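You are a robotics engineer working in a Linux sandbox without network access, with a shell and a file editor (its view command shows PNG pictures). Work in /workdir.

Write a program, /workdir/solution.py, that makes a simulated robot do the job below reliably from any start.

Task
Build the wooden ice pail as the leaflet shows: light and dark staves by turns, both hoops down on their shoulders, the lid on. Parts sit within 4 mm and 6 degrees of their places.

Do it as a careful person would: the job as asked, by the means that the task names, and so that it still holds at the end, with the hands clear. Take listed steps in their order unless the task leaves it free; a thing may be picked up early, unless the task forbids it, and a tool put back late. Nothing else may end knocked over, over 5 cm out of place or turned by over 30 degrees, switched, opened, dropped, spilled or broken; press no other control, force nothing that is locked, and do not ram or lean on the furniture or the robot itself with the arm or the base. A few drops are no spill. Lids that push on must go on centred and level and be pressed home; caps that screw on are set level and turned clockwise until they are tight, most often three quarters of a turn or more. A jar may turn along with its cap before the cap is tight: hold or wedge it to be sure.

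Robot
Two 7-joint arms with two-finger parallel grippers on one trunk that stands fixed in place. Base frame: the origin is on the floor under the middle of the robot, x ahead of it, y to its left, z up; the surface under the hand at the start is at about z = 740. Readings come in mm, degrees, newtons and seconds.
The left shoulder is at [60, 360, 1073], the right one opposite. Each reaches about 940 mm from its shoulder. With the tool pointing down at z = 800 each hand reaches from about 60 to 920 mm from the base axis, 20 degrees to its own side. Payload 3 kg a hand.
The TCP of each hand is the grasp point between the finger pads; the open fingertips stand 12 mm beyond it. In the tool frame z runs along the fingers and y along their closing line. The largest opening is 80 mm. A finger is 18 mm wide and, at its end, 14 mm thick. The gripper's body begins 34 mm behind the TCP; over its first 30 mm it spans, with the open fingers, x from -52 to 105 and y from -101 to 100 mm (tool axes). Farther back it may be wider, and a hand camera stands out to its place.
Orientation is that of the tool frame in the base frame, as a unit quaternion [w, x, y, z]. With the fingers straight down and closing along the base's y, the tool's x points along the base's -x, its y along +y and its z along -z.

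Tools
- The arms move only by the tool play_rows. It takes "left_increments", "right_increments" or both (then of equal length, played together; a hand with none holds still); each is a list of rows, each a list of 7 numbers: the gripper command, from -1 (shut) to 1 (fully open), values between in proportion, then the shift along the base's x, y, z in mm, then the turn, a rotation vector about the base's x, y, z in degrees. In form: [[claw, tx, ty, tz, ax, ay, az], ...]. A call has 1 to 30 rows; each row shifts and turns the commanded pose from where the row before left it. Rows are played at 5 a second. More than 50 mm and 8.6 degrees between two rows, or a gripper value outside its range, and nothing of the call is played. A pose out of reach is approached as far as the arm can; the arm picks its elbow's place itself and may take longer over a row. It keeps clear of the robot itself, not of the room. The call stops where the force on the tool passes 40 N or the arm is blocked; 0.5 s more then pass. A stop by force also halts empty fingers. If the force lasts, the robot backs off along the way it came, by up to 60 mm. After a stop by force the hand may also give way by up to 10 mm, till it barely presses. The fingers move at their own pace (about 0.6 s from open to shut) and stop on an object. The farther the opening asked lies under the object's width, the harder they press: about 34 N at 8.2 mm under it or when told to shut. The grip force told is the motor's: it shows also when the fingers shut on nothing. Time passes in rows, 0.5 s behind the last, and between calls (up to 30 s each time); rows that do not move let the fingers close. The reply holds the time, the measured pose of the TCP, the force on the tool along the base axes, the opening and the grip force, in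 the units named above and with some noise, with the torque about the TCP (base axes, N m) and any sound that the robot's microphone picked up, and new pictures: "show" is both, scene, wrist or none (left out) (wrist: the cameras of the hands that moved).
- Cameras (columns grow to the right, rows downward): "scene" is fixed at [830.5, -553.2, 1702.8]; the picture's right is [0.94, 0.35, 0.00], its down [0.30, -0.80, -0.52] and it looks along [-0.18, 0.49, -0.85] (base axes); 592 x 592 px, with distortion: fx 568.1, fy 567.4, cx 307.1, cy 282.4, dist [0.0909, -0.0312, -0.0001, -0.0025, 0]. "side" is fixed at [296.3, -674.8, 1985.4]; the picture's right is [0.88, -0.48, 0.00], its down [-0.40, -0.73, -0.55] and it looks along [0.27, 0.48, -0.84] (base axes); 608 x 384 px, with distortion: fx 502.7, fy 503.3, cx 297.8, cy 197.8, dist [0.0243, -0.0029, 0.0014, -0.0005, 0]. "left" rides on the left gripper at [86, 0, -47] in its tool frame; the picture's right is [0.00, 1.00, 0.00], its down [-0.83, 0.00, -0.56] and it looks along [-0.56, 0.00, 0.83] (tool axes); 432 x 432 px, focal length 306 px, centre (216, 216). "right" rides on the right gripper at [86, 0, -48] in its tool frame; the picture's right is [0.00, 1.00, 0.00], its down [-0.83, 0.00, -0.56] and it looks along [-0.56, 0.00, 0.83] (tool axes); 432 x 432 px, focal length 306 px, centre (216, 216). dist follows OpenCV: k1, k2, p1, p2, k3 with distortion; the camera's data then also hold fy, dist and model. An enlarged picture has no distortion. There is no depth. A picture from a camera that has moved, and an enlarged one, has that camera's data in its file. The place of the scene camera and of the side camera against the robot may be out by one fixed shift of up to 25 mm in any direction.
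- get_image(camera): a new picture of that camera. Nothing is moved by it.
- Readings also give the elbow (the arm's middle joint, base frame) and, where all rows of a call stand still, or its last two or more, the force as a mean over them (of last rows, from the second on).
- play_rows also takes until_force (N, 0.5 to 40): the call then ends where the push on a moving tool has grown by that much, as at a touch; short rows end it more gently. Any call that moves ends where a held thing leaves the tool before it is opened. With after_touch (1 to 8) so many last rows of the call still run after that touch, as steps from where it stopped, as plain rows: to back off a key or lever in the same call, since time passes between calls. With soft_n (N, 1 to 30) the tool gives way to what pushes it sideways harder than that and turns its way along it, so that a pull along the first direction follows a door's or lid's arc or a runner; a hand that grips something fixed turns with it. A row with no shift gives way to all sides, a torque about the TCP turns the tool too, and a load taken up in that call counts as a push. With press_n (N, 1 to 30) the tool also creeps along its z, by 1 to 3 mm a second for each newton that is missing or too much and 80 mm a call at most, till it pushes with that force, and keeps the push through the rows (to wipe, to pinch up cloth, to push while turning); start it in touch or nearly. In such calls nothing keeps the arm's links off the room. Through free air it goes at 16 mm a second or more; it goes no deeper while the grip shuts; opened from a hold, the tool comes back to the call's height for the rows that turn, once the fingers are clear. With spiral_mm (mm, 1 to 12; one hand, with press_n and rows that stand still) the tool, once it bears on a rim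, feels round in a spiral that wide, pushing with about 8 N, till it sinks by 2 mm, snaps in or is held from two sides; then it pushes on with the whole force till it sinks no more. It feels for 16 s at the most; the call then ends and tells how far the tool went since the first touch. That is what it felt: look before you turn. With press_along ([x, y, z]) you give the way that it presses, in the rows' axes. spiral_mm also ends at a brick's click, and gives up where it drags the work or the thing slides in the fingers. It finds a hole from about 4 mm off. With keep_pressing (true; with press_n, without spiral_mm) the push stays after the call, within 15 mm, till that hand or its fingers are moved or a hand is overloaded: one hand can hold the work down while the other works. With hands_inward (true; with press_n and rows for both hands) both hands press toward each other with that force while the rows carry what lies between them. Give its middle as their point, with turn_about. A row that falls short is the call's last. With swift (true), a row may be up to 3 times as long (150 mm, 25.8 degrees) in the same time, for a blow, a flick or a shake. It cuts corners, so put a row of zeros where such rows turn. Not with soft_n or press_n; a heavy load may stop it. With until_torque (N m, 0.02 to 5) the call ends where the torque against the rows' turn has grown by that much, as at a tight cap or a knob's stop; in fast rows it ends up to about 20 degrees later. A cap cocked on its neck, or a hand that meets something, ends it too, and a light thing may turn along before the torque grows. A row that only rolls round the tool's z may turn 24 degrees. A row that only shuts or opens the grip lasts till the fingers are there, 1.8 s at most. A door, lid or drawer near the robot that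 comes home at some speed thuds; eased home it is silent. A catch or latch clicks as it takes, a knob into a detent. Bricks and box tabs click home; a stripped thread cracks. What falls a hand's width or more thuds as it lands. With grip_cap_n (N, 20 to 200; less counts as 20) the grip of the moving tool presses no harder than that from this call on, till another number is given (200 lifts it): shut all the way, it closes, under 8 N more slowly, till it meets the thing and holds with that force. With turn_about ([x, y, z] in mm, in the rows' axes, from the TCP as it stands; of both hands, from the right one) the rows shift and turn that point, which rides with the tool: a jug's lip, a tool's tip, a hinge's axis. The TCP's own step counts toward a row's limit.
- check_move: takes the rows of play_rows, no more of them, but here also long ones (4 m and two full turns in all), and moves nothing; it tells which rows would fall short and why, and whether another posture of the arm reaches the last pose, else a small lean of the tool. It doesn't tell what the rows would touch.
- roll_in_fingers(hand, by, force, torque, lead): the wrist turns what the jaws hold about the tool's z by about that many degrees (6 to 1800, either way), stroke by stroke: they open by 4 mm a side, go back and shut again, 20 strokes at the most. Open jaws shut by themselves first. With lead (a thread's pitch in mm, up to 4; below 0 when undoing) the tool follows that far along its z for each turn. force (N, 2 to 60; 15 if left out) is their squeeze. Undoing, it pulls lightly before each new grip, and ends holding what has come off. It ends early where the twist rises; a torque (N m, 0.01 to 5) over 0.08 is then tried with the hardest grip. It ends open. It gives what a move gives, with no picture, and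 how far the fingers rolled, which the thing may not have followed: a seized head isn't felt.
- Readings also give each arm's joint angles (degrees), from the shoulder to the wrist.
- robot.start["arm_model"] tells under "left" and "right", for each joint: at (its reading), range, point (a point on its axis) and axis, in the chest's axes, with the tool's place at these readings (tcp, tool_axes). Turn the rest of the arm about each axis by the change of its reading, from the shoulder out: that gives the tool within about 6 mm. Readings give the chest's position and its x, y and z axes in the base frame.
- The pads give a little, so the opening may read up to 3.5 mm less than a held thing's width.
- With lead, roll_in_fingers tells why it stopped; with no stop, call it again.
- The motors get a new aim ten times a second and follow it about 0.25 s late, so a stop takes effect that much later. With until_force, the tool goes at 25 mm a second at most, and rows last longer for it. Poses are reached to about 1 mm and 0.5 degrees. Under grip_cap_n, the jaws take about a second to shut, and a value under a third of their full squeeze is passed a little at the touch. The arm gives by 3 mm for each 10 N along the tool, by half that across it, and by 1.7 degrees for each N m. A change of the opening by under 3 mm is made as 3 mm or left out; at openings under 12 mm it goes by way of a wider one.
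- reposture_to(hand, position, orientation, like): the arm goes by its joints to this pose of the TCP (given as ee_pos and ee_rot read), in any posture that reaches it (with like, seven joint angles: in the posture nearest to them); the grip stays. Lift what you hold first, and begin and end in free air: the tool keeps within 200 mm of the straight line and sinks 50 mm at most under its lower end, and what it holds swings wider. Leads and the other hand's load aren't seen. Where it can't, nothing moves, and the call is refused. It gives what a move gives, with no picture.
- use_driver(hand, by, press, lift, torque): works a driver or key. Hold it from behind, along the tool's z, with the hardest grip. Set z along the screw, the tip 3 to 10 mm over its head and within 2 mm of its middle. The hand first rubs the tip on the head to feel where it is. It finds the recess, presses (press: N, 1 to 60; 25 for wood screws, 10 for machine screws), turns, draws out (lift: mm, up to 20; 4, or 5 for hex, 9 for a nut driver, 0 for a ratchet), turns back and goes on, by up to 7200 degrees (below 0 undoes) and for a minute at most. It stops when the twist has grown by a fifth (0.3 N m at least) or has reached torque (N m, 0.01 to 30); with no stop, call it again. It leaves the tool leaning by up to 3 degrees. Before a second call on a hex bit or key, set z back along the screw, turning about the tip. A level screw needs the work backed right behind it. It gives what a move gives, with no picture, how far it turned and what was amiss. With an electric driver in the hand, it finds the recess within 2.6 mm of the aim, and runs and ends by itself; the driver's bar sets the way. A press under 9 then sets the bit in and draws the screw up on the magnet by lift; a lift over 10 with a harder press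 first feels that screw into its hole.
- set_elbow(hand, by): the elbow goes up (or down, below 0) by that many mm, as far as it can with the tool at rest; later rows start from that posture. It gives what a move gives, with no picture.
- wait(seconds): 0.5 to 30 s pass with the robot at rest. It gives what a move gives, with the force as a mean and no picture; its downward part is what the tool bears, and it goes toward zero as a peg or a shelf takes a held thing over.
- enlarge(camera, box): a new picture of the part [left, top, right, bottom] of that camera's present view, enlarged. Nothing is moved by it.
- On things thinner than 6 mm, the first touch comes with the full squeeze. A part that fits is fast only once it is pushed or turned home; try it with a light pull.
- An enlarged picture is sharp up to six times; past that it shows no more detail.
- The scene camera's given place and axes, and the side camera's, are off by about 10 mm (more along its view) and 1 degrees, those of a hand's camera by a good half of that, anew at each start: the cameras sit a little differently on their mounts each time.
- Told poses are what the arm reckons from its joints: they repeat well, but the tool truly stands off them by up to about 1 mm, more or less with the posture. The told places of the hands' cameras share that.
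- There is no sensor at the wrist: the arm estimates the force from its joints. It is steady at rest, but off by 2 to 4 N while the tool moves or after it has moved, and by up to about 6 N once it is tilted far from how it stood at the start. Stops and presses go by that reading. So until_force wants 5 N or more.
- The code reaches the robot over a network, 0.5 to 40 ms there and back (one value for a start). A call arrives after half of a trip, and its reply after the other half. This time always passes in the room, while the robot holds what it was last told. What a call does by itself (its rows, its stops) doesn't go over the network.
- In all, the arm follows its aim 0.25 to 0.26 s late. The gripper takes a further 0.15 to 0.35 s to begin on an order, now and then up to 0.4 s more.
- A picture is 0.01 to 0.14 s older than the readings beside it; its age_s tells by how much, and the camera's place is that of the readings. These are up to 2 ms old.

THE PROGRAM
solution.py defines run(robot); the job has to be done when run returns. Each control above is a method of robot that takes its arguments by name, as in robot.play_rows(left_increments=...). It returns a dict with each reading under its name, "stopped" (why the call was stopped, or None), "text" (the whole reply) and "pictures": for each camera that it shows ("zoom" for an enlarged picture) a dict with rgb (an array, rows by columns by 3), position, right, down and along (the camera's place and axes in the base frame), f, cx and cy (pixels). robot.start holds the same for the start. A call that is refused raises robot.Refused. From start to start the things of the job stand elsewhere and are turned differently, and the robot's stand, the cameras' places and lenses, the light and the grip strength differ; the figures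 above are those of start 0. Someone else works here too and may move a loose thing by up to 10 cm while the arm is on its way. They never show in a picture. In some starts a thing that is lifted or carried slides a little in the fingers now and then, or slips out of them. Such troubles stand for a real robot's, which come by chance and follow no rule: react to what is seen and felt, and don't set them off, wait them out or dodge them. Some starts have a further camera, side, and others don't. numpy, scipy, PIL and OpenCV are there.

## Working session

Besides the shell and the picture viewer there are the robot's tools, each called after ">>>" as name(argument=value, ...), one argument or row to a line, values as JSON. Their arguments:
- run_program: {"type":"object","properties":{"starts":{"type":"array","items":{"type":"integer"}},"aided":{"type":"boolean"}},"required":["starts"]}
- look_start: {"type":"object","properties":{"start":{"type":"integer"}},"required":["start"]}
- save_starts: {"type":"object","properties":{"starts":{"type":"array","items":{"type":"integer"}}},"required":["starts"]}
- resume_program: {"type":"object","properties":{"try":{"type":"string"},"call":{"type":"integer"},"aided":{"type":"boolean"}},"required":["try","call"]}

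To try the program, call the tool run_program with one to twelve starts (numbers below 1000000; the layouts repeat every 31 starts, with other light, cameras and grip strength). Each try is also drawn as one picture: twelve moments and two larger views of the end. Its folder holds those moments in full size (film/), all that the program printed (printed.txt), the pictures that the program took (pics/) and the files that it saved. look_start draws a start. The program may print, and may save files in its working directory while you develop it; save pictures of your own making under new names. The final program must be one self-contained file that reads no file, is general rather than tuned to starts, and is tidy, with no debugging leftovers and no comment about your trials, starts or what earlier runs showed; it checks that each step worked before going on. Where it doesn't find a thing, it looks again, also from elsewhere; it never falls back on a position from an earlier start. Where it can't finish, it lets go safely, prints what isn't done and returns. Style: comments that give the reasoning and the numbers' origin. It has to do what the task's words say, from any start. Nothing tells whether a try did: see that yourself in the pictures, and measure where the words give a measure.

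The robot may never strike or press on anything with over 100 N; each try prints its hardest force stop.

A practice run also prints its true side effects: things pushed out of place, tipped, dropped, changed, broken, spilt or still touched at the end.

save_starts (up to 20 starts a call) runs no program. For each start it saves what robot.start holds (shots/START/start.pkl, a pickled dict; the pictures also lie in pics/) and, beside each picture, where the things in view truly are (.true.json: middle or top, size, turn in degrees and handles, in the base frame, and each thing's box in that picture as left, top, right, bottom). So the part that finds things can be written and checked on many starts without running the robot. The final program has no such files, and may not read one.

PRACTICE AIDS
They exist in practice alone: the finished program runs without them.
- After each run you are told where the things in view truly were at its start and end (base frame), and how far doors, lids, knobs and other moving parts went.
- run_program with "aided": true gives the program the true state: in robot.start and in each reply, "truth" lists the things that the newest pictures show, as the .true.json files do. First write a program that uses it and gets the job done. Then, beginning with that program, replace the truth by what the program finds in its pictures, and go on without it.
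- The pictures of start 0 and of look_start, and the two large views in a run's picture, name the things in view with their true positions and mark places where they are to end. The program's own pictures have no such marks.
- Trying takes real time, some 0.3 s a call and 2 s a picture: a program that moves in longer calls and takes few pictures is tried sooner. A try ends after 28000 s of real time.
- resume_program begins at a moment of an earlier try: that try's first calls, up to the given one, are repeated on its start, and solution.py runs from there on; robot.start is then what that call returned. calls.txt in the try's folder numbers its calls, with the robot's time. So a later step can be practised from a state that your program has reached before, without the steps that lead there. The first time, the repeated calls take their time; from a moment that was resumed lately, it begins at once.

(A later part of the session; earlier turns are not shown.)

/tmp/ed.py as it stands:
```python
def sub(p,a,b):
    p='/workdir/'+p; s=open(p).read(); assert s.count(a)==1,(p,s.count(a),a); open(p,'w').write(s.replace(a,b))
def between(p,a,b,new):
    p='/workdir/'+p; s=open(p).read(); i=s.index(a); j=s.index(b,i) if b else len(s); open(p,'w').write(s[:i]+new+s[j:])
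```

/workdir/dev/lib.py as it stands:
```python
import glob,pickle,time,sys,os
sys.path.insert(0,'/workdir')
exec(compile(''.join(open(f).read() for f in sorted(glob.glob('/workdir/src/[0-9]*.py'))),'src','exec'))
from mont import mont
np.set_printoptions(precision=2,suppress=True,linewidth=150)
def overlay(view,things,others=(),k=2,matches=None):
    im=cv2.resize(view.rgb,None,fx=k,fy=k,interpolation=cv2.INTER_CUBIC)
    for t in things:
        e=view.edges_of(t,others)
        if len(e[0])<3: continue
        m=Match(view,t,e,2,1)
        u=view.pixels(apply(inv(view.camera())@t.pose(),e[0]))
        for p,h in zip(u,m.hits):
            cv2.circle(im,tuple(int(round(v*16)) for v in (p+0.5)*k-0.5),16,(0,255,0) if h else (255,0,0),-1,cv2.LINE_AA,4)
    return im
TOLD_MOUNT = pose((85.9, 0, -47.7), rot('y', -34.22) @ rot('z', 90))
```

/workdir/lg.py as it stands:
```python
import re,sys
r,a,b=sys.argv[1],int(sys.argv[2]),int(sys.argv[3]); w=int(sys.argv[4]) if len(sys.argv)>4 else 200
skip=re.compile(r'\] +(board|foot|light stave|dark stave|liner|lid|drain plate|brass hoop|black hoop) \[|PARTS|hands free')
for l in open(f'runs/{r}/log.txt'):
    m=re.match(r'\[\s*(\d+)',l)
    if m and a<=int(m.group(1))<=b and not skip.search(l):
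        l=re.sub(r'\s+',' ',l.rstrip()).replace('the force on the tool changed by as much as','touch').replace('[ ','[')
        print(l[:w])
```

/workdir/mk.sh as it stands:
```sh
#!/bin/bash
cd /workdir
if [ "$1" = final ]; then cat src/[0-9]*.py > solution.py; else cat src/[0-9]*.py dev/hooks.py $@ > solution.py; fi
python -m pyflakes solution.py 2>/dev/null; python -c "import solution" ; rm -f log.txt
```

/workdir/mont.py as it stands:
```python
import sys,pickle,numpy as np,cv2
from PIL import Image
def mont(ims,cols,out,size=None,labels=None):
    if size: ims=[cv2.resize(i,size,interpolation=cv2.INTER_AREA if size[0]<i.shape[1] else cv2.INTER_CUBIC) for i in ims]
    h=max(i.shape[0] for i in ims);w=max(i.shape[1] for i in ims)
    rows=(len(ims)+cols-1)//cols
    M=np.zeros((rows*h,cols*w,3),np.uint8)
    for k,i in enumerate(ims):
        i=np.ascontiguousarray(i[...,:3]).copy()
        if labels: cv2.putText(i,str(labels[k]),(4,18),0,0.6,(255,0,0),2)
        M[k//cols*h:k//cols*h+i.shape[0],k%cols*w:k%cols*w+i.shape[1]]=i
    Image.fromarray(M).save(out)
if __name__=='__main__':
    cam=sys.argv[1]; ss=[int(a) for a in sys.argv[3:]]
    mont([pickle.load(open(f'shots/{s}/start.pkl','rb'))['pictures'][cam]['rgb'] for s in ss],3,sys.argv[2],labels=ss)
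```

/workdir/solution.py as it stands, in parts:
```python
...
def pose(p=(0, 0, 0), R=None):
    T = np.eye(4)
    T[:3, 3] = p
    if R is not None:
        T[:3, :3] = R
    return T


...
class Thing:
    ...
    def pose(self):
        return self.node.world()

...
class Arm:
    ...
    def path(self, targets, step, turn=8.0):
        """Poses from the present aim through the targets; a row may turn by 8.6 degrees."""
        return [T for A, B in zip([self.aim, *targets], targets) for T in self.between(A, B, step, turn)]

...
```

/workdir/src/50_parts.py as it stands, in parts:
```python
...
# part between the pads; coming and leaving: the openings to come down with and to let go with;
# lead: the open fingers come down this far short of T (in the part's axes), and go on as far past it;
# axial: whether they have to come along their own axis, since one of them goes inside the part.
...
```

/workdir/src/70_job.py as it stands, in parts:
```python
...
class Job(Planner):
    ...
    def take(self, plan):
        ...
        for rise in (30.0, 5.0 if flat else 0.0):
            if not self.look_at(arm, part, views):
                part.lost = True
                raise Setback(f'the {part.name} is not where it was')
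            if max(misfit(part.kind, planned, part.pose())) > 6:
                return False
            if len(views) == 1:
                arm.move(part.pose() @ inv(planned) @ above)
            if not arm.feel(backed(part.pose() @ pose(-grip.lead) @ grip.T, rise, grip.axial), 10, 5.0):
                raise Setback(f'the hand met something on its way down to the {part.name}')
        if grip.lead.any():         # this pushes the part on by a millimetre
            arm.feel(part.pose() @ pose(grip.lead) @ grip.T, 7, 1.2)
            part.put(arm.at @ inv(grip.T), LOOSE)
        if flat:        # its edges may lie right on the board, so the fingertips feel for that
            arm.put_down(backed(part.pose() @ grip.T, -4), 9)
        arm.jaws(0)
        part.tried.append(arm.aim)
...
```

```bash
cd /workdir && cat > /tmp/e3.py <<'EOF'
import sys; sys.path.insert(0, '/tmp')
from ed import *
sub('src/70_job.py', "pose(-grip.lead)", "pose(-2 * grip.lead)")
sub('src/50_parts.py', "# lead: the open fingers come down this far short of T (in the part's axes), and go on as far past it;",
    "# lead: the open fingers go this far past T (in the part's axes), having come down twice as far short of it;")
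EOF
python /tmp/e3.py && ./mk.sh && grep -n "grip.lead" solution.py
```

```text
1822:            if not arm.feel(backed(part.pose() @ pose(-2 * grip.lead) @ grip.T, rise, grip.axial), 10, 5.0):
1824:        if grip.lead.any():         # this pushes the part on by a millimetre
1825:            arm.feel(part.pose() @ pose(grip.lead) @ grip.T, 7, 1.2)
```

>>> run_program(
  starts=[108,109,110,111,112,113,114,115,116,117,118,119],
  aided=false,
)

```text
start 108: the program ran to its end; ended at 1217 s after 598 calls; force stops 0; side effects: none; picture: runs/045_start108/film.png
truly, at the start (base frame, mm): pail foot middle [779.0, -81.0, 764.0], turned -91.0 degrees; light stave middle [635.0, 26.0, 804.0], turned -91.0 degrees; dark stave middle [632.0, -184.0, 804.0], turned -91.0 degrees; light stave middle [636.0, 109.0, 804.0], turned -91.0 degrees; dark stave middle [630.0, -267.0, 804.0], turned -91.0 degrees; light stave middle [638.0, 192.0, 804.0], turned -91.0 degrees; dark stave middle [629.0, -350.0, 804.0], turned -91.0 degrees; light stave middle [639.0, 275.0, 804.0], turned -91.0 degrees; dark stave middle [627.0, -433.0, 804.0], turned -91.0 degrees; black hoop middle [813.0, 298.0, 757.0], turned 27.0 degrees; brass hoop middle [771.0, -413.0, 755.0], turned -126.0 degrees; steel liner middle [759.0, 92.0, 801.0], turned 6.0 degrees; drain plate middle [597.0, -80.0, 793.0], turned 154.0 degrees; pail lid middle [848.0, -240.0, 770.0], turned -91.0 degrees; grey work board middle [749.0, -81.0, 750.0], turned -91.0 degrees
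truly, at the end (base frame, mm): pail foot middle [692.0, -78.0, 764.0], turned -82.0 degrees; light stave middle [634.0, -85.0, 814.0], turned -82.0 degrees; dark stave middle [645.0, -41.0, 814.0], turned -128.0 degrees; light stave middle [684.0, -19.0, 814.0], turned -173.0 degrees; dark stave middle [656.0, -124.0, 814.0], turned -38.0 degrees; light stave middle [699.0, -136.0, 814.0], turned 7.0 degrees; dark stave middle [727.0, -31.0, 814.0], turned 143.0 degrees; light stave middle [750.0, -70.0, 814.0], turned 98.0 degrees; dark stave middle [738.0, -113.0, 814.0], turned 52.0 degrees; black hoop middle [692.0, -78.0, 811.0], turned 7.0 degrees; brass hoop middle [692.0, -77.0, 851.0], turned -173.0 degrees; steel liner middle [693.0, -77.0, 831.0], turned -7.0 degrees; drain plate middle [692.0, -77.0, 827.0], turned 132.0 degrees; pail lid middle [693.0, -77.0, 897.0], turned -82.0 degrees; door lever middle [389.0, 572.0, 1021.0], turned to -0.0 degrees (shut 0.0, open 40.0)
truly, parts that move: door lever turns from 0 (shut) to 40 (open) degrees: -0 at the start, -0 to -0 on the way, -0 at the end
Setback: the drain plate is not where it was.
The pail is built.
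calls 598 pics 129 robot time 1213.5 real 2177 cpu 328 elbows 409.1 -489.0

start 109: the simulator could not run this start; take another

start 110: the program ran to its end; ended at 707 s after 331 calls; force stops 0; side effects: none; picture: runs/045_start110/film.png
truly, at the start (base frame, mm): pail foot middle [772.0, -81.0, 764.0], turned -91.0 degrees; light stave middle [628.0, 26.0, 804.0], turned -91.0 degrees; dark stave middle [625.0, -184.0, 804.0], turned -91.0 degrees; light stave middle [629.0, 109.0, 804.0], turned -91.0 degrees; dark stave middle [624.0, -267.0, 804.0], turned -91.0 degrees; light stave middle [630.0, 192.0, 804.0], turned -91.0 degrees; dark stave middle [622.0, -350.0, 804.0], turned -91.0 degrees; light stave middle [631.0, 275.0, 804.0], turned -91.0 degrees; dark stave middle [621.0, -433.0, 804.0], turned -91.0 degrees; black hoop middle [805.0, 276.0, 757.0], turned -20.0 degrees; brass hoop middle [787.0, -399.0, 755.0], turned -1.0 degrees; steel liner middle [824.0, 79.0, 801.0], turned -91.0 degrees; drain plate middle [717.0, -245.0, 793.0], turned -91.0 degrees; pail lid middle [842.0, -240.0, 770.0], turned -91.0 degrees; grey work board middle [742.0, -80.0, 750.0], turned -91.0 degrees
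truly, at the end (base frame, mm): pail foot middle [772.0, -81.0, 764.0], turned -91.0 degrees; light stave middle [719.0, 8.0, 755.0], turned -41.0 degrees; dark stave middle [625.0, -184.0, 804.0], turned -91.0 degrees; light stave middle [629.0, 109.0, 804.0], turned -91.0 degrees; dark stave middle [624.0, -267.0, 804.0], turned -91.0 degrees; light stave middle [630.0, 192.0, 804.0], turned -91.0 degrees; dark stave middle [622.0, -350.0, 804.0], turned -91.0 degrees; light stave middle [631.0, 275.0, 804.0], turned -91.0 degrees; dark stave middle [621.0, -433.0, 804.0], turned -91.0 degrees; black hoop middle [805.0, 276.0, 757.0], turned -20.0 degrees; brass hoop middle [787.0, -399.0, 755.0], turned -1.0 degrees; steel liner middle [824.0, 79.0, 801.0], turned -91.0 degrees; drain plate middle [717.0, -245.0, 793.0], turned -91.0 degrees; pail lid middle [842.0, -240.0, 770.0], turned -91.0 degrees; door lever middle [389.0, 572.0, 1021.0], turned to -0.0 degrees (shut 0.0, open 40.0)
truly, parts that move: door lever turns from 0 (shut) to 40 (open) degrees: -0 at the start, -0 to -0 on the way, -0 at the end
Setback: the light stave has slipped out.
Setback: no way to move the light stave.
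Setback: no way to move the light stave.
Setback: no way to move the light stave.
Setback: no way to move the light stave.
Setback: no way to move the light stave.
Setback: no way to move the light stave.
Setback: no way to move the light stave.
Setback: no way to move the light stave.
Setback: no way to move the light stave.
Setback: no way to move the light stave.
Setback: no way to move the light stave.
Setback: no way to move the light stave.
Setback: no way to move the light stave.
Not finished: no way to move the light stave.  Not on the pail: light stave, light stave, light stave, light stave, dark stave, dark stave, dark stave, dark stave, black hoop, brass hoop, liner, drain plate, lid.
calls 331 pics 96 robot time 706.9 real 1423 cpu 258 elbows 383.3 -448.1

start 111: the simulator could not run this start; take another

start 112: the program ran to its end; ended at 1074 s after 554 calls; force stops 0; side effects: none; picture: runs/045_start112/film.png
truly, at the start (base frame, mm): pail foot middle [760.0, -48.0, 764.0], turned -92.0 degrees; light stave middle [617.0, 62.0, 804.0], turned -92.0 degrees; dark stave middle [611.0, -148.0, 804.0], turned -92.0 degrees; light stave middle [620.0, 145.0, 804.0], turned -92.0 degrees; dark stave middle [609.0, -231.0, 804.0], turned -92.0 degrees; light stave middle [622.0, 227.0, 804.0], turned -92.0 degrees; dark stave middle [606.0, -314.0, 804.0], turned -92.0 degrees; light stave middle [625.0, 310.0, 804.0], turned -92.0 degrees; dark stave middle [604.0, -397.0, 804.0], turned -92.0 degrees; black hoop middle [763.0, 282.0, 757.0], turned -178.0 degrees; brass hoop middle [763.0, -378.0, 755.0], turned -171.0 degrees; steel liner middle [746.0, 137.0, 801.0], turned 172.0 degrees; drain plate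 middle [694.0, -220.0, 793.0], turned -57.0 degrees; pail lid middle [827.0, -208.0, 770.0], turned -92.0 degrees; grey work board middle [730.0, -47.0, 750.0], turned -92.0 degrees; door lever middle [389.0, 622.0, 1021.0], turned to -0.0 degrees (shut 0.0, open 40.0)
truly, at the end (base frame, mm): pail foot middle [713.0, -45.0, 764.0], turned -78.0 degrees; light stave middle [656.0, -57.0, 814.0], turned -78.0 degrees; dark stave middle [664.0, -13.0, 814.0], turned -123.0 degrees; light stave middle [701.0, 12.0, 814.0], turned -168.0 degrees; dark stave middle [682.0, -94.0, 814.0], turned -33.0 degrees; light stave middle [726.0, -101.0, 814.0], turned 12.0 degrees; dark stave middle [745.0, 4.0, 814.0], turned 147.0 degrees; light stave middle [770.0, -32.0, 814.0], turned 102.0 degrees; dark stave middle [762.0, -75.0, 814.0], turned 57.0 degrees; black hoop middle [714.0, -44.0, 811.0], turned -168.0 degrees; brass hoop middle [714.0, -44.0, 851.0], turned -168.0 degrees; steel liner middle [714.0, -45.0, 831.0], turned 161.0 degrees; drain plate middle [713.0, -44.0, 827.0], turned -47.0 degrees; pail lid middle [714.0, -44.0, 897.0], turned -85.0 degrees; door lever middle [389.0, 622.0, 1021.0], turned to -0.0 degrees (shut 0.0, open 40.0)
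truly, parts that move: door lever turns from 0 (shut) to 40 (open) degrees: -0 at the start, -0 to -0 on the way, -0 at the end
Setback: the liner is not where it was.
The pail is built.
calls 554 pics 122 robot time 1070.0 real 2087 cpu 306 elbows 398.8 -431.0

start 113: the simulator could not run this start; take another

start 114: the program ran to its end; ended at 1118 s after 546 calls; force stops 0; side effects: none; picture: runs/045_start114/film.png
truly, at the start (base frame, mm): pail foot middle [757.0, 10.0, 764.0], turned -89.0 degrees; light stave middle [609.0, 112.0, 804.0], turned -89.0 degrees; dark stave middle [614.0, -98.0, 804.0], turned -89.0 degrees; light stave middle [607.0, 195.0, 804.0], turned -89.0 degrees; dark stave middle [616.0, -181.0, 804.0], turned -89.0 degrees; light stave middle [605.0, 278.0, 804.0], turned -89.0 degrees; dark stave middle [618.0, -264.0, 804.0], turned -89.0 degrees; light stave middle [603.0, 361.0, 804.0], turned -89.0 degrees; dark stave middle [620.0, -347.0, 804.0], turned -89.0 degrees; black hoop middle [791.0, 339.0, 757.0], turned -149.0 degrees; brass hoop middle [754.0, -325.0, 755.0], turned 131.0 degrees; steel liner middle [803.0, 172.0, 801.0], turned -89.0 degrees; drain plate middle [709.0, -156.0, 793.0], turned -89.0 degrees; pail lid middle [833.0, -146.0, 770.0], turned -89.0 degrees; grey work board middle [727.0, 10.0, 750.0], turned -89.0 degrees; door lever middle [389.0, 622.0, 1021.0], turned to -0.0 degrees (shut 0.0, open 40.0)
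truly, at the end (base frame, mm): pail foot middle [724.0, 4.0, 764.0], turned -70.0 degrees; light stave middle [669.0, -16.0, 814.0], turned -70.0 degrees; dark stave middle [671.0, 29.0, 814.0], turned -115.0 degrees; light stave middle [704.0, 59.0, 814.0], turned -160.0 degrees; dark stave middle [700.0, -49.0, 814.0], turned -25.0 degrees; light stave middle [745.0, -51.0, 814.0], turned 20.0 degrees; dark stave middle [778.0, -20.0, 814.0], turned 66.0 degrees; light stave middle [779.0, 24.0, 814.0], turned 111.0 degrees; dark stave middle [748.0, 57.0, 814.0], turned 155.0 degrees; black hoop middle [724.0, 3.0, 811.0], turned 110.0 degrees; brass hoop middle [724.0, 4.0, 851.0], turned 111.0 degrees; steel liner middle [725.0, 4.0, 831.0], turned -105.0 degrees; drain plate middle [725.0, 4.0, 827.0], turned -101.0 degrees; pail lid middle [724.0, 4.0, 897.0], turned -96.0 degrees; door lever middle [389.0, 622.0, 1021.0], turned to -0.0 degrees (shut 0.0, open 40.0)
truly, parts that move: door lever turns from 0 (shut) to 40 (open) degrees: -0 at the start, -0 to -0 on the way, -0 at the end
The pail is built.
calls 546 pics 118 robot time 1113.4 real 1967 cpu 197 elbows 418.0 -415.1

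start 115: the program ran to its end; ended at 1051 s after 521 calls; force stops 0; side effects: none; picture: runs/045_start115/film.png
truly, at the start (base frame, mm): pail foot middle [820.0, -21.0, 764.0], turned 76.0 degrees; light stave middle [609.0, 79.0, 804.0], turned -89.0 degrees; dark stave middle [613.0, -131.0, 804.0], turned -89.0 degrees; light stave middle [608.0, 162.0, 804.0], turned -89.0 degrees; dark stave middle [614.0, -214.0, 804.0], turned -89.0 degrees; light stave middle [606.0, 245.0, 804.0], turned -89.0 degrees; dark stave middle [616.0, -297.0, 804.0], turned -89.0 degrees; light stave middle [605.0, 328.0, 804.0], turned -89.0 degrees; dark stave middle [617.0, -379.0, 804.0], turned -89.0 degrees; black hoop middle [762.0, 340.0, 757.0], turned -22.0 degrees; brass hoop middle [762.0, -331.0, 755.0], turned -170.0 degrees; steel liner middle [804.0, 138.0, 801.0], turned -89.0 degrees; drain plate middle [707.0, -189.0, 793.0], turned -89.0 degrees; pail lid middle [831.0, -180.0, 770.0], turned -89.0 degrees; grey work board middle [727.0, -24.0, 750.0], turned -89.0 degrees
truly, at the end (base frame, mm): pail foot middle [713.0, -40.0, 764.0], turned 56.0 degrees; light stave middle [656.0, -50.0, 814.0], turned -79.0 degrees; dark stave middle [665.0, -6.0, 814.0], turned -124.0 degrees; light stave middle [702.0, 18.0, 814.0], turned -169.0 degrees; dark stave middle [681.0, -88.0, 814.0], turned -34.0 degrees; light stave middle [724.0, -97.0, 814.0], turned 11.0 degrees; dark stave middle [746.0, 9.0, 814.0], turned 146.0 degrees; light stave middle [770.0, -28.0, 814.0], turned 101.0 degrees; dark stave middle [762.0, -71.0, 814.0], turned 56.0 degrees; black hoop middle [714.0, -40.0, 811.0], turned 11.0 degrees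; brass hoop middle [713.0, -39.0, 851.0], turned -169.0 degrees; steel liner middle [714.0, -40.0, 831.0], turned -103.0 degrees; drain plate middle [713.0, -39.0, 827.0], turned -93.0 degrees; pail lid middle [714.0, -39.0, 897.0], turned -80.0 degrees; door lever middle [389.0, 672.0, 1021.0], turned to -0.0 degrees (shut 0.0, open 40.0)
truly, parts that move: door lever turns from 0 (shut) to 40 (open) degrees: -0 at the start, -0 to -0 on the way, -0 at the end
The pail is built.
calls 521 pics 114 robot time 1043.3 real 1898 cpu 187 elbows 425.2 -420.9

start 116: the program ran to its end; ended at 1140 s after 558 calls; force stops 0; side effects: none; picture: runs/045_start116/film.png
truly, at the start (base frame, mm): pail foot middle [769.0, 25.0, 764.0], turned -90.0 degrees; light stave middle [624.0, 130.0, 804.0], turned -90.0 degrees; dark stave middle [623.0, -80.0, 804.0], turned -90.0 degrees; light stave middle [624.0, 213.0, 804.0], turned -90.0 degrees; dark stave middle [622.0, -163.0, 804.0], turned -90.0 degrees; light stave middle [624.0, 296.0, 804.0], turned -90.0 degrees; dark stave middle [622.0, -246.0, 804.0], turned -90.0 degrees; light stave middle [625.0, 379.0, 804.0], turned -90.0 degrees; dark stave middle [621.0, -329.0, 804.0], turned -90.0 degrees; black hoop middle [803.0, 410.0, 757.0], turned 62.0 degrees; brass hoop middle [787.0, -294.0, 755.0], turned 0.0 degrees; steel liner middle [863.0, 193.0, 801.0], turned 87.0 degrees; drain plate middle [716.0, -140.0, 793.0], turned -90.0 degrees; pail lid middle [840.0, -134.0, 770.0], turned -90.0 degrees; grey work board middle [739.0, 25.0, 750.0], turned -90.0 degrees
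truly, at the end (base frame, mm): pail foot middle [729.0, 23.0, 764.0], turned -62.0 degrees; light stave middle [678.0, -4.0, 814.0], turned -62.0 degrees; dark stave middle [674.0, 41.0, 814.0], turned -107.0 degrees; light stave middle [702.0, 75.0, 814.0], turned -152.0 degrees; dark stave middle [713.0, -33.0, 814.0], turned -17.0 degrees; light stave middle [781.0, 51.0, 814.0], turned 118.0 degrees; dark stave middle [786.0, 6.0, 814.0], turned 73.0 degrees; light stave middle [757.0, -28.0, 814.0], turned 28.0 degrees; dark stave middle [746.0, 79.0, 814.0], turned 163.0 degrees; black hoop middle [730.0, 23.0, 811.0], turned -62.0 degrees; brass hoop middle [729.0, 23.0, 851.0], turned 118.0 degrees; steel liner middle [729.0, 23.0, 831.0], turned 93.0 degrees; drain plate middle [730.0, 24.0, 827.0], turned -79.0 degrees; pail lid middle [730.0, 23.0, 897.0], turned -96.0 degrees
Setback: the right arm was stopped on its way: stopped in row 6 (right hand): the held thing left the tool; the commanded pose is now the measured one.
The pail is built.
calls 558 pics 122 robot time 1136.5 real 2053 cpu 255 elbows 463.0 -406.0

start 117: the program ran to its end; ended at 1086 s after 559 calls; force stops 0; side effects: none; picture: runs/045_start117/film.png
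truly, at the start (base frame, mm): pail foot middle [770.0, 23.0, 764.0], turned -87.0 degrees; light stave middle [619.0, 120.0, 804.0], turned -87.0 degrees; dark stave middle [631.0, -90.0, 804.0], turned -87.0 degrees; light stave middle [615.0, 203.0, 804.0], turned -87.0 degrees; dark stave middle [635.0, -172.0, 804.0], turned -87.0 degrees; light stave middle [610.0, 286.0, 804.0], turned -87.0 degrees; dark stave middle [639.0, -255.0, 804.0], turned -87.0 degrees; light stave middle [606.0, 369.0, 804.0], turned -87.0 degrees; dark stave middle [644.0, -338.0, 804.0], turned -87.0 degrees; black hoop middle [789.0, 372.0, 757.0], turned 132.0 degrees; brass hoop middle [807.0, -293.0, 755.0], turned 3.0 degrees; steel liner middle [811.0, 186.0, 801.0], turned -87.0 degrees; drain plate middle [727.0, -144.0, 793.0], turned -87.0 degrees; pail lid middle [851.0, -131.0, 770.0], turned -87.0 degrees; grey work board middle [740.0, 21.0, 750.0], turned -87.0 degrees
truly, at the end (base frame, mm): pail foot middle [722.0, 17.0, 764.0], turned -68.0 degrees; light stave middle [668.0, -5.0, 814.0], turned -68.0 degrees; dark stave middle [669.0, 40.0, 814.0], turned -113.0 degrees; light stave middle [701.0, 71.0, 814.0], turned -158.0 degrees; dark stave middle [700.0, -36.0, 814.0], turned -23.0 degrees; light stave middle [745.0, -36.0, 814.0], turned 22.0 degrees; dark stave middle [776.0, -5.0, 814.0], turned 67.0 degrees; light stave middle [776.0, 39.0, 814.0], turned 112.0 degrees; dark stave middle [745.0, 71.0, 814.0], turned 157.0 degrees; black hoop middle [723.0, 16.0, 811.0], turned -158.0 degrees; brass hoop middle [722.0, 18.0, 851.0], turned 22.0 degrees; steel liner middle [723.0, 18.0, 831.0], turned -99.0 degrees; drain plate middle [723.0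, 18.0, 827.0], turned -100.0 degrees; pail lid middle [723.0, 17.0, 897.0], turned -96.0 degrees
truly, parts that move: door lever turns from 0 (shut) to 40 (open) degrees: -0 at the start, -0 to -0 on the way, -0 at the end
Setback: the right arm was stopped on its way: stopped in row 4 (right hand): the held thing left the tool; the commanded pose is now the measured one.
The pail is built.
calls 559 pics 122 robot time 1082.2 real 2152 cpu 358 elbows 437.9 -403.0

start 118: the simulator could not run this start; take another

start 119: the simulator could not run this start; take another
```

```bash
cd /workdir; df -h /workdir /tmp | cat; du -sh runs; free -g | head -2; python lg.py 045_start110 44 135 190 | head -70; ls runs/045_start110 | grep -E "^o0(0[5-9]|1[01])|^state" | tr '\n' ' '
```

```text
Filesystem      Size  Used Avail Use% Mounted on
/dev/vda        252G   15G   67G  18% /
/dev/vda        252G   15G   67G  18% /
13G	runs
               total        used        free      shared  buff/cache   available
Mem:               3           0           2           0           0           3
[46 t 69.5] plan light stave left dislike 4 slot 180 [719.74 -80.42] yaw -91>-91 tilt 15>15 stretch 550 675 []
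[50 t 76.5] look light stave True [633.78 25.64 749.33 -0.09 0.1 179.31] [0.79, 0.79, 0.79]
[54 t 82.7] look light stave True [633.66 25.58 749.26 -0.12 0.16 179.34] [0.79, 0.77]
[56 t 87.0] took light stave w 7.8 f 22.8 inhand [-0.44 -0.22 0.25 0.13 0.09 0.32] [] F [-0.2, 0.2, 1.8]
[64 t 101.2] STOP row 4 (left hand): the held thing left the tool; the commanded p [-0.5, 0.7, 1.8] [709.9, -80.6, 969.4] w 0.0 [332.1, 254.0, 1220.1] [13.1, 50.3, 29.7, 65.6, -11.2, 61.4, -
[64 t 101.2] lower False off [5.35 -1.09 106.96 -0.33 0.02 0.19] F [-0.5, 0.7, 1.8] [0.04, -0.12, 0.14]
[64 t 101.2] SETBACK in add the light stave has slipped out []
[89 t 142.0] again light stave found [718.51 7.92 755.49] lean 89 xz 1.00 [0.72, 0.71, 0.71, 0.71, 0.71, 0.66]
[89 t 142.0] === add light stave
[89 t 142.0] ASIDE light stave [718.51 7.92 755.49] lean 89
[89 t 142.0] plan none light stave
[89 t 142.0] SETBACK in set_aside no way to move the light stave []
[109 t 202.5] === add light stave
[109 t 202.5] ASIDE light stave [718.74 7.75 755.17] lean 89
[109 t 202.5] plan none light stave
[109 t 202.5] SETBACK in set_aside no way to move the light stave [0.76, 0.78, 0.85, 0.83, '..', 0.81, 0.79, 0.84, 0.73]
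[129 t 247.1] === add light stave
[129 t 247.1] ASIDE light stave [718.64 7.81 755.64] lean 90
[129 t 247.1] plan none light stave
[129 t 247.1] SETBACK in set_aside no way to move the light stave [0.76, 0.78, 0.85, 0.86, '..', 0.82, 0.79, 0.84, 0.75]
o0050_look.jpg o0054_look.jpg o0061_meas.jpg o0062_meas.jpg o0074_survey.jpg o0077_survey.jpg o0081_survey.jpg o0084_survey.jpg o0086_survey.jpg o0089_survey.jpg o0094_survey.jpg o0097_survey.jpg o0101_survey.jpg o0104_survey.jpg o0106_survey.jpg o0109_survey.jpg o0114_survey.jpg o0117_survey.jpg state0043.pkl state0089.pkl state0109.pkl state0129.pkl state0149.pkl state0169.pkl state0189.pkl state0209.pkl state0229.pkl state0249.pkl state0269.pkl state0289.pkl state0309.pkl state0329.pkl 
```

```bash
cd /workdir && python m.py 045_start110 3 480 74 77 86; cat dev/resume_t.py; ls dev; cat m.py
```

```text
def _resume(s):
    st = pickle.load(open('STATEFILE', 'rb'))
    for a, T, c in zip(s.arms, st['mounts'], st['claws']): a.mount.T = T; a.claw = c
    ts = [Part(n, k, T) for n, k, T, seat in st['things']]
    s.board, s.foot, s.parts = ts[0], ts[1], ts[2:]
    for t, (n, k, T, seat) in zip(ts, st['things']):
        t.seat = seat
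        if seat is not None: t.put(seat, SEATED, s.foot.node)
Job.survey = _resume
dl.py
droop.py
drop.py
drop1.py
drop2.py
drop3.py
ex1.py
ex2.py
ex3.py
exlib.py
exp_hoop.py
fake.py
falls0.pkl
falls1.pkl
fit2.py
fit3.py
fitdim.py
foot.pkl
hooks.py
ik.py
lib.py
lint.py
ofalls0.pkl
ofalls1.pkl
plot.py
reach.py
resume.py
resume_t.py
short.py
stats.py
t1.py
t10.py
t11.py
t2.py
t20.py
t21.py
t22.py
t23.py
t24.py
t25.py
t26.py
t27.py
t28.py
t3.py
t4.py
t5.py
t6.py
t7.py
t8.py
t9.py
vis0.py
x.py
x1.py
import sys,glob; sys.path.insert(0,'/workdir')
from mont import *
run=sys.argv[1]; cols=int(sys.argv[2]); sz=int(sys.argv[3])
fs=[(glob.glob(f'/workdir/runs/{run}*/o{int(n):04d}_*.jpg') or glob.glob(f'/workdir/runs/{run}*/pics/{int(n):03d}_*.png'))[0] if n.isdigit() else glob.glob(f'/workdir/runs/{run}*/{n}*')[0] for n in sys.argv[4:]]
mont([np.array(Image.open(f).convert('RGB')) for f in fs],cols,'/workdir/v/a.png',size=(sz,sz),labels=sys.argv[4:])
```

View /workdir/v/a.png

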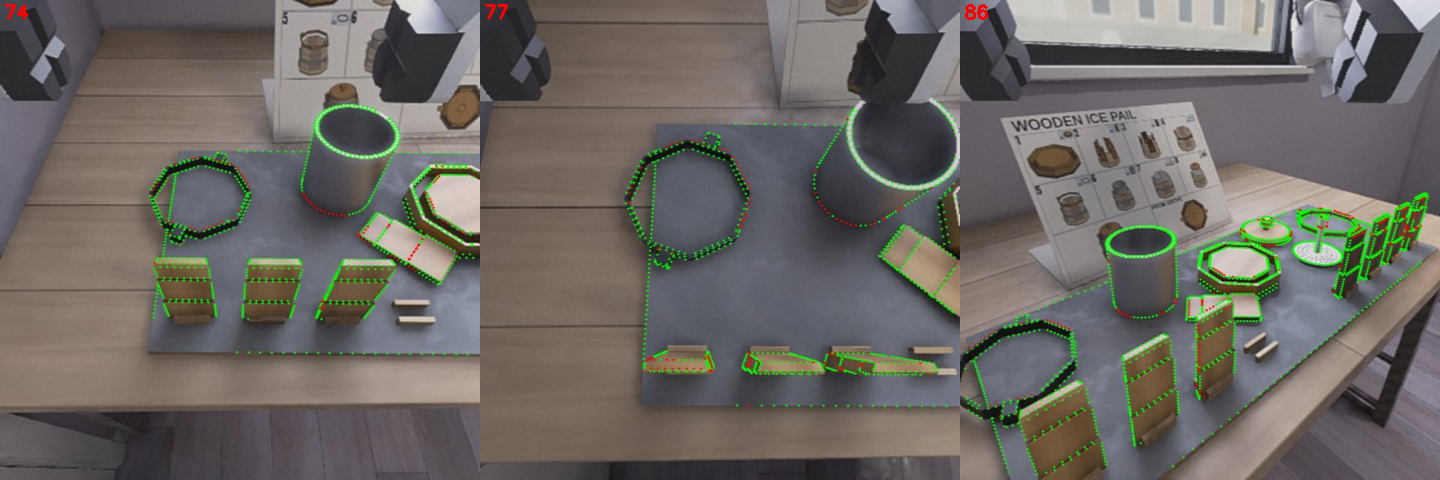

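```bash
cd /workdir && cat dev/fake.py; for f in t8 t9 t10 t11 drop; do echo "--- $f"; head -c 1800 dev/$f.py; done; grep -l "falls" dev/*.py
```

```text
exec(open('/workdir/dev/lib.py').read())
import json
class Fake:
    class Refused(Exception): pass
    start=pickle.load(open('/workdir/shots/0/start.pkl','rb'))
    def get_image(s,camera): return s.start
def job_from_state(f):
    s=Job(Fake()); st=pickle.load(open(f,'rb'))
    for a,T in zip(s.arms,st['mounts']): a.mount.T=T
    ts=[Part(n,k,T) for n,k,T,seat in st['things']]
    s.board,s.foot,s.parts=ts[0],ts[1],ts[2:]
    for t,(n,k,T,seat) in zip(ts,st['things']):
        t.seat=seat
        if seat is not None: t.put(seat,SEATED,s.foot.node)
    return s
Bench.make_way=lambda s,a:None
Arm.can_follow=lambda s,t:True
def truth(n):
    out={}
    for f in glob.glob(f'/workdir/shots/{n}/**/*.true.json',recursive=True):
        d=json.load(open(f)); d=d if isinstance(d,list) else d['things']
        for t in d:
            if 'centre' in t: out[(t['name'],round(t['centre'][0]),round(t['centre'][1]))]=t
    return list(out.values())
def job_from_truth(n):
    s=Job(Fake()); ts=truth(n)
    L=sorted([t for t in ts if t['name']=='light stave'],key=lambda t:t['centre'][1]); yaw=L[0]['yaw']+90
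    B=pose((*L[0]['centre'][:2],BOARD_Z),rot('z',yaw))@pose((115.5,-105,0))
    s.board=Part('board','board',B)
    for k,h in enumerate(HOLDERS): s.parts.append(Part('light stave' if k<4 else 'dark stave','stave',B@pose(h+(6.5,0,0),rot('z',180))))
    names={'pail foot':'foot','black hoop':'black hoop','brass hoop':'brass hoop','steel liner':'liner','drain plate':'drain plate','pail lid':'lid'}
    for t in ts:
        if t['name'] in names:
            k=names[t['name']]; y=t['yaw'] if k!='foot' else 15+wrap(t['yaw']-15,45)
            p=Part(k,k,pose((*t['centre'][:2],BOARD_Z),rot('z',y)))
            if k=='foot': s.foot=p
            else: s.parts.append(p)
    assert len(s.parts)==13,(n,len(s.parts))
    for a in s.arms: a.at=a.aim=pose((500,-330*a.side,1090),tool_axes(40*a.side,28))
    return s
--- t8
exec(open('/workdir/dev/fake.py').read())
import copy
def stages(n):
    """Yields the job before each stave is taken, with the plan."""
    s=job_from_truth(n)
    for _ in range(30):
        part=s.to_do()[0]
        if part.kind!='stave': return
        def aside(p,keep=np.zeros((0,3))):
            pl=s.plan(p,s.free_spots(p,keep))
            if pl: p.put(s.foot.pose()@pl.place,LOOSE)
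            return pl
        b=s.work_place(); places=s.free_seats(part)
        if b:
            if b[2]:
                if aside(b[2][0],b[1]): continue
                return
            places=[s.handle_seat()]
            if any(np.allclose(p.seat,places[0]) for p in s.pail()[1:]):
                s.foot.put(b[0][-1],STANDING); s.drawn=True; continue
        pl=s.plan(part,places,BLOCKER_COST)
        if not pl or pl.blockers:
            if (aside(pl.blockers[0],s.hand_room(pl,120)) if pl else aside(part)): continue
            return
        yield s,pl
        part.put(pl.place,SEATED,s.foot.node); part.seat=pl.place
def fall(s,pl,rng):
    part=pl.part; g=Ground([t for t in s.things() if t is not part]); a,b=part.middle(),apply(s.foot.pose()@pl.place,part.shape.middle)
    for _ in range(300):
        p=a+np.clip(rng.uniform(-0.3,1.3),0,1)*(b-a); h=rng.uniform(0,360); p=p+rng.uniform(35,85)*direction(h)
        if rng.random()<0.4: h+=rng.normal(0,45)
        face=rng.choice([0,180]); best=None
        for tip in np.arange(56.25,125,11.25):
            for roll in (-15,0,15):
                T=pose(p,rot('z',h)@rot('y',tip+(3 if face==0 else 0))@rot('z',face+roll))@pose(-part.shape.middle)
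                P=apply(T,part.shape.cloud); i,j=g.cells(P).T; T=raised(T,(g.height[i,j]-P[:,2]).max())
                z=apply(T,(5.6,0,49))[2]
                if best is None or z<best[--- t9
exec(open('/workdir/dev/plot.py').read().split("if __name__=='__main__':\n    ims")[0])
def job_of_fall(c):
    s=Job(Fake()); ts=[Part(n,k,T) for n,k,T,seat in c['things']]
    s.board,s.foot,s.parts=ts[0],ts[1],ts[2:]; s.drawn=c['drawn']
    for t,(n,k,T,seat) in zip(ts,c['things']):
        t.seat=seat
        if seat is not None: t.put(seat,SEATED,s.foot.node)
    for a in s.arms: a.at=a.aim=pose((500,-330*a.side,1090),tool_axes(40*a.side,28))
    p=ts[c['k']]; p.put(c['T'],ANYHOW); return s,p
def falls(): return pickle.load(open('/workdir/dev/falls0.pkl','rb'))+pickle.load(open('/workdir/dev/falls1.pkl','rb'))
def feas(s,p):
    T=p.pose(); g=Ground([s.board]+s.pail()); out=[]
    loose=[q for q in s.parts if q.seat is None and q is not p]
    for z,thick in ((10,13),(22,13),(34,13),(55,10.5),(66,10.5),(77,10.5),(99,8.1)):
        for th in range(-180,180,15):
            for yaw in (0,180):
                R=rot('y',th)@tool_axes(yaw); G=pose(np.array((thick,0,z))-2.5*R[:,2],R); P=T@G
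                if lean(P)<130 or abs(th)<30 or abs(th)>150: continue
                soles=apply(P,grid((-9,9),(-50,-38,-25,25,38,50),[12])); i,j=g.cells(soles).T
                lift=max(0,(g.height[i,j]-soles[:,2]).max()+1.2)
                P=raised(P,lift)
                E=apply(inv(P)@T,(thick,0,z))
                if max(abs(E[0])-9,E[2]-12)>4: continue
                st=min(s.strain(a,P,P[2,3]+150) for a in s.arms)
                if st==np.inf: continue
                gaps=s.gaps(P,72,p,T); bl=[q for q in loose if gaps[q]<3]
                if min(v for t,v in gaps.items() if t not in bl)<1: continue
                out.append((z,90-abs(th),round(180-lean(P)),len(bl),[b.kind for b in bl],np.sign(R[2,0])))
    return out
if __name__=='__main__':
    cs=falls(); res={}
    --- t10
exec(open('/workdir/dev/t9.py').read().split("if __name__=='__main__':\n    cs=falls")[0])
cs=falls(); res={}
for i in [int(a) for a in sys.argv[2:]] or range(int(sys.argv[1]),len(cs),2):
    s,p=job_of_fall(cs[i]); t=time.time()
    pl=s.plan(p,[inv(s.foot.pose())@p.pose()],BLOCKER_COST)
    if not pl: print(i,'NONE',flush=True); continue
    g=second_grip(pl.grip) if swing_of(pl.grip)>46 else None
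    aside=[bool(s.plan(b,s.free_spots(b,s.hand_room(pl,120)))) for b in pl.blockers]
    print(i,'cost %.0f'%pl.cost,pl.arm.name,'z %.0f swing %.0f tilt %.0f'%(pl.grip.T[2,3],swing_of(pl.grip),180-lean(p.pose()@pl.grip.T)),'direct' if g is None else 'B z %.0f swing %.0f V %.0f'%(g.T[2,3],swing_of(g),lean(inv(g.T)@pl.grip.T)),[b.name for b in pl.blockers],aside,'%.0fs'%(time.time()-t),flush=True)
--- t11
exec(open('/workdir/dev/t9.py').read().split("if __name__=='__main__':\n    cs=falls")[0])
OUT=[]
def _take(s,pl):
    a=pl.arm; a.at=a.aim=pl.part.pose()@pl.grip.T; s.have(a,pl.part,pl.grip,a.aim); OUT.append('%s:%s%.0f'%(pl.part.name[:2],a.name[0],pl.grip.dislike)); return True
def _lift(s,a): a.at=a.aim=s.clear(a,a.aim)
def _down(s,a,place):
    p=a.held; p.put(s.foot.pose()@place,LOOSE); a.held=None; OUT.append('<%.0f %.0f%s>'%(*p.middle()[:2],' MID' if p.pose()[2,3]>BOARD_Z+25 else ''))
    a.at=a.aim=pose((500,-330*a.side,1090),tool_axes(40*a.side,28))
def _over(s,a):
    st,t,g=a.held,s.other(a),second_grip(a.held.kind,a.grip); half=lean(inv(g.T)@a.grip.T)/2
    t.at=t.aim=pose((s.board.middle()[0]-110,0,960),tool_axes(90*t.side,half)); st.put(inv(g.T),PADS,t.node); t.held,t.grip,a.held=st,g,None; OUT.append('over'); return t
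def _add(s,pl):
    pl.part.put(pl.place,SEATED,s.foot.node); pl.part.seat=pl.place; OUT.append('+%s%s%.0f'%(pl.part.name[:2],pl.arm.name[0].upper(),pl.grip.dislike))
def _draw(s,st,way):
    if not s.plan(st,grips('stave'),[st.seat]): raise Setback('no hold')
    s.foot.put(way[-1],STANDING); s.drawn=True; OUT.append('draw')
Job.take,Job.lift,Job.set_down,Job.hand_over,Job.add,Job.draw_pail=_take,_lift,_down,_over,_add,_draw
def go(s,until=lambda:False):
    OUT.clear(); n=0; few=99
    try:
        while s.to_do() and not until():
            if len(s.to_do())<few: few,n=len(s.to_do()),0
            n+=1
            if n>8: raise Setback('no headway')
            s.advance(s.to_do()[0])
    except Setback as e: OUT.append('FAIL '+str(e))
    return ' '.join(OUT)
if __name__=='__main__':
    cs=falls()
    for i in [int(a) for a in sys.argv[2:]] or range(int(sys.argv[1]),len(cs),2):
        s,p=job_of_fall(cs[i]); t=time.time()
        prin--- drop

# ---- deliberate drops (development only)
_rng = np.random.default_rng(int(abs(hash(str(_time.time()))) % 1e9)); _DROP = {}
_play = Arm.play
def _drop_play(self, poses, **o):
    if _DROP.get('arm') is self:
        _DROP['call'] += 1
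        if _DROP['call'] == _DROP['at']:
            r = min(int(_DROP['frac'] * len(poses)), len(poses) - 1, 26); poses = poses[:r + 3]; rows = self.rows(poses)
            for row in rows[r:]: row[0] = (self.width() + 8) / 40 - 1
            self.reply = self.robot.play_rows(**{self.name + '_increments': rows}); self.at = self.aim = self.measured()
            self.play([self.aim]) if not _DROP.clear() else 0
            note('DROPPED', self.held.name, 'near', poses[r][:3, 3])
            raise Setback('dropped on purpose')
    return _play(self, poses, **o)
Arm.play = _drop_play
_lift = Job.lift
def _drop_lift(self, arm):
    p = arm.held; p.drops = getattr(p, 'drops', 0); _DROP.clear()
    if _rng.random() < drop_chance(self, p):
        p.drops += 1
        _DROP.update(arm=arm, call=0, at=2 if _rng.random() < LIFT_SHARE else 3, frac=_rng.uniform(0.05, 0.95))
    _lift(self, arm)
Job.lift = _drop_lift
dev/t10.py
dev/t11.py
dev/t22.py
dev/t23.py
dev/t24.py
dev/t4.py
dev/t8.py
dev/t9.py
```

```bash
cd /workdir && for r in runs/0[34]*; do grep -h " again " $r/log.txt 2>/dev/null | sed "s#^#$(basename $r) #" | cut -c1-130; done | awk '{$2="";$3="";$4="";$5=""; print}' | sed 's/\[0\.[0-9].*//' | grep -v "lean [01] " | tail -70
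```

```text
030_start66     again light stave found [562.76 53.78 752.53] lean 106 xz -0.96 
032_start70     stave found [ 770.96 -275.76 804.04] lean 2 xz -0.02 
032_start72     again lid found [ 837.39 -187.29 755.14] lean 178 xz 0.04 
041_start72     again lid found [ 763.31 -210.89 770.28] lean 2 xz 0.02 
042_start83     again dark stave found [518.91 396.52 791.58] lean 5 xz -0.07 
042_start83     again dark stave LOST [518.91 396.52 791.58] lean 5 xz -0.07 
042_start83     again dark stave LOST [518.91 396.52 791.58] lean 5 xz -0.07 
042_start83     again dark stave LOST [518.91 396.52 791.58] lean 5 xz -0.07 
043_start87     again dark stave found [ 671.29 -354.06 753. ] lean 94 xz 1.00 
045_start110     again light stave found [718.51 7.92 755.49] lean 89 xz 1.00 
```

```bash
cd /workdir && tail -c 400 dev/t11.py; echo; cat dev/lib.py | head -20; cat dev/plot.py; tail -c 900 dev/t8.py; export OMP_NUM_THREADS=1; (timeout 560 python dev/t11.py 0 > /tmp/f0.txt 2>&1 &  timeout 560 python dev/t11.py 1 > /tmp/f1.txt 2>&1; wait); cat /tmp/f0.txt /tmp/f1.txt | wc -l; grep -h FAIL /tmp/f0.txt /tmp/f1.txt | cut -c1-200
```

```text
f n>8: raise Setback('no headway')
            s.advance(s.to_do()[0])
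    except Setback as e: OUT.append('FAIL '+str(e))
    return ' '.join(OUT)
if __name__=='__main__':
    cs=falls()
    for i in [int(a) for a in sys.argv[2:]] or range(int(sys.argv[1]),len(cs),2):
        s,p=job_of_fall(cs[i]); t=time.time()
        print(i,go(s,lambda:p.seat is not None),'%.0fs'%(time.time()-t),flush=True)

import glob,pickle,time,sys,os
sys.path.insert(0,'/workdir')
exec(compile(''.join(open(f).read() for f in sorted(glob.glob('/workdir/src/[0-9]*.py'))),'src','exec'))
from mont import mont
np.set_printoptions(precision=2,suppress=True,linewidth=150)
def overlay(view,things,others=(),k=2,matches=None):
    im=cv2.resize(view.rgb,None,fx=k,fy=k,interpolation=cv2.INTER_CUBIC)
    for t in things:
        e=view.edges_of(t,others)
        if len(e[0])<3: continue
        m=Match(view,t,e,2,1)
        u=view.pixels(apply(inv(view.camera())@t.pose(),e[0]))
        for p,h in zip(u,m.hits):
            cv2.circle(im,tuple(int(round(v*16)) for v in (p+0.5)*k-0.5),16,(0,255,0) if h else (255,0,0),-1,cv2.LINE_AA,4)
    return im
TOLD_MOUNT = pose((85.9, 0, -47.7), rot('y', -34.22) @ rot('z', 90))
exec(open('/workdir/dev/fake.py').read())
def plan_view(s,extra=(),k=0.5):
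    B=inv(s.board.pose()); im=np.full((int(520*k),int(1000*k),3),255,np.uint8)
    px=lambda P:np.c_[(500-P[:,1])*k,(260-P[:,0])*k].astype(np.int32)
    col={'board':(200,200,200),'foot':(150,100,50),'light stave':(230,180,90),'dark stave':(90,50,20),'black hoop':(0,0,0),'brass hoop':(200,170,0),'liner':(100,100,220),'drain plate':(100,200,200),'lid':(200,100,100)}
    for t in s.things():
        for c in t.shape.corners[::-1] if t is s.board else t.shape.corners:
            P=px(apply(B@t.pose(),c)); h=cv2.convexHull(P)
            cv2.fillConvexPoly(im,h,col.get(t.name,(255,0,255)) if len(c)>4 else (235,235,235) if c[0,2]==0 else (250,240,220))
    for P,c in extra:
        for p in px(apply(B,P)): cv2.circle(im,tuple(int(v) for v in p),1,c,-1)
    return im
if __name__=='__main__':
    ims=[plan_view(job_from_truth(n)) for n in range(12)]
    im=np.vstack([np.hstack(ims[i:i+3]) for i in range(0,12,3)]); cv2.imwrite('/workdir/v/a.png',im[...,::-1])
5):
            for roll in (-15,0,15):
                T=pose(p,rot('z',h)@rot('y',tip+(3 if face==0 else 0))@rot('z',face+roll))@pose(-part.shape.middle)
                P=apply(T,part.shape.cloud); i,j=g.cells(P).T; T=raised(T,(g.height[i,j]-P[:,2]).max())
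                z=apply(T,(5.6,0,49))[2]
                if best is None or z<best[0]: best=(z,T)
        z,T=best
        if z<BOARD_Z+36 and apply(inv(s.board.pose()),p)[0]>-195: return T
if __name__=='__main__':
    out=[]
    for n in range(int(sys.argv[1]),31,2):
        rng=np.random.default_rng(n)
        for s,pl in stages(n):
            T=fall(s,pl,rng)
            if T is not None: out.append(dict(n=n,drawn=s.drawn,k=s.things().index(pl.part),T=T,things=[(t.name,t.kind,t.pose().copy(),t.seat) for t in s.things()]))
        print(n,len(out),flush=True)
    pickle.dump(out,open(f'/workdir/dev/falls{sys.argv[1]}.pkl','wb'))
237
0 li:l0 <650 -68> FAIL no way to move the liner 8s
44 FAIL no way to move the dark stave 2s
50 FAIL no way to move the light stave 1s
54 FAIL no way to move the dark stave 0s
60 FAIL no way to move the dark stave 3s
68 FAIL no way to move the dark stave 4s
94 FAIL no way to move the dark stave 5s
108 FAIL no way to move the dark stave 1s
156 FAIL no way to move the dark stave 2s
170 FAIL no way to move the light stave 2s
178 FAIL no way to move the light stave 2s
188 FAIL no way to move the dark stave 3s
7 FAIL no way to move the brass hoop 4s
31 FAIL no way to move the brass hoop 3s
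35 FAIL no way to move the light stave 3s
37 FAIL no way to move the dark stave 3s
51 FAIL no way to move the light stave 3s
67 FAIL no way to move the light stave 3s
83 FAIL no way to move the light stave 4s
143 FAIL no way to move the dark stave 2s
147 FAIL no way to move the light stave 3s
155 FAIL no way to move the light stave 1s
193 FAIL no way to move the light stave 1s
```

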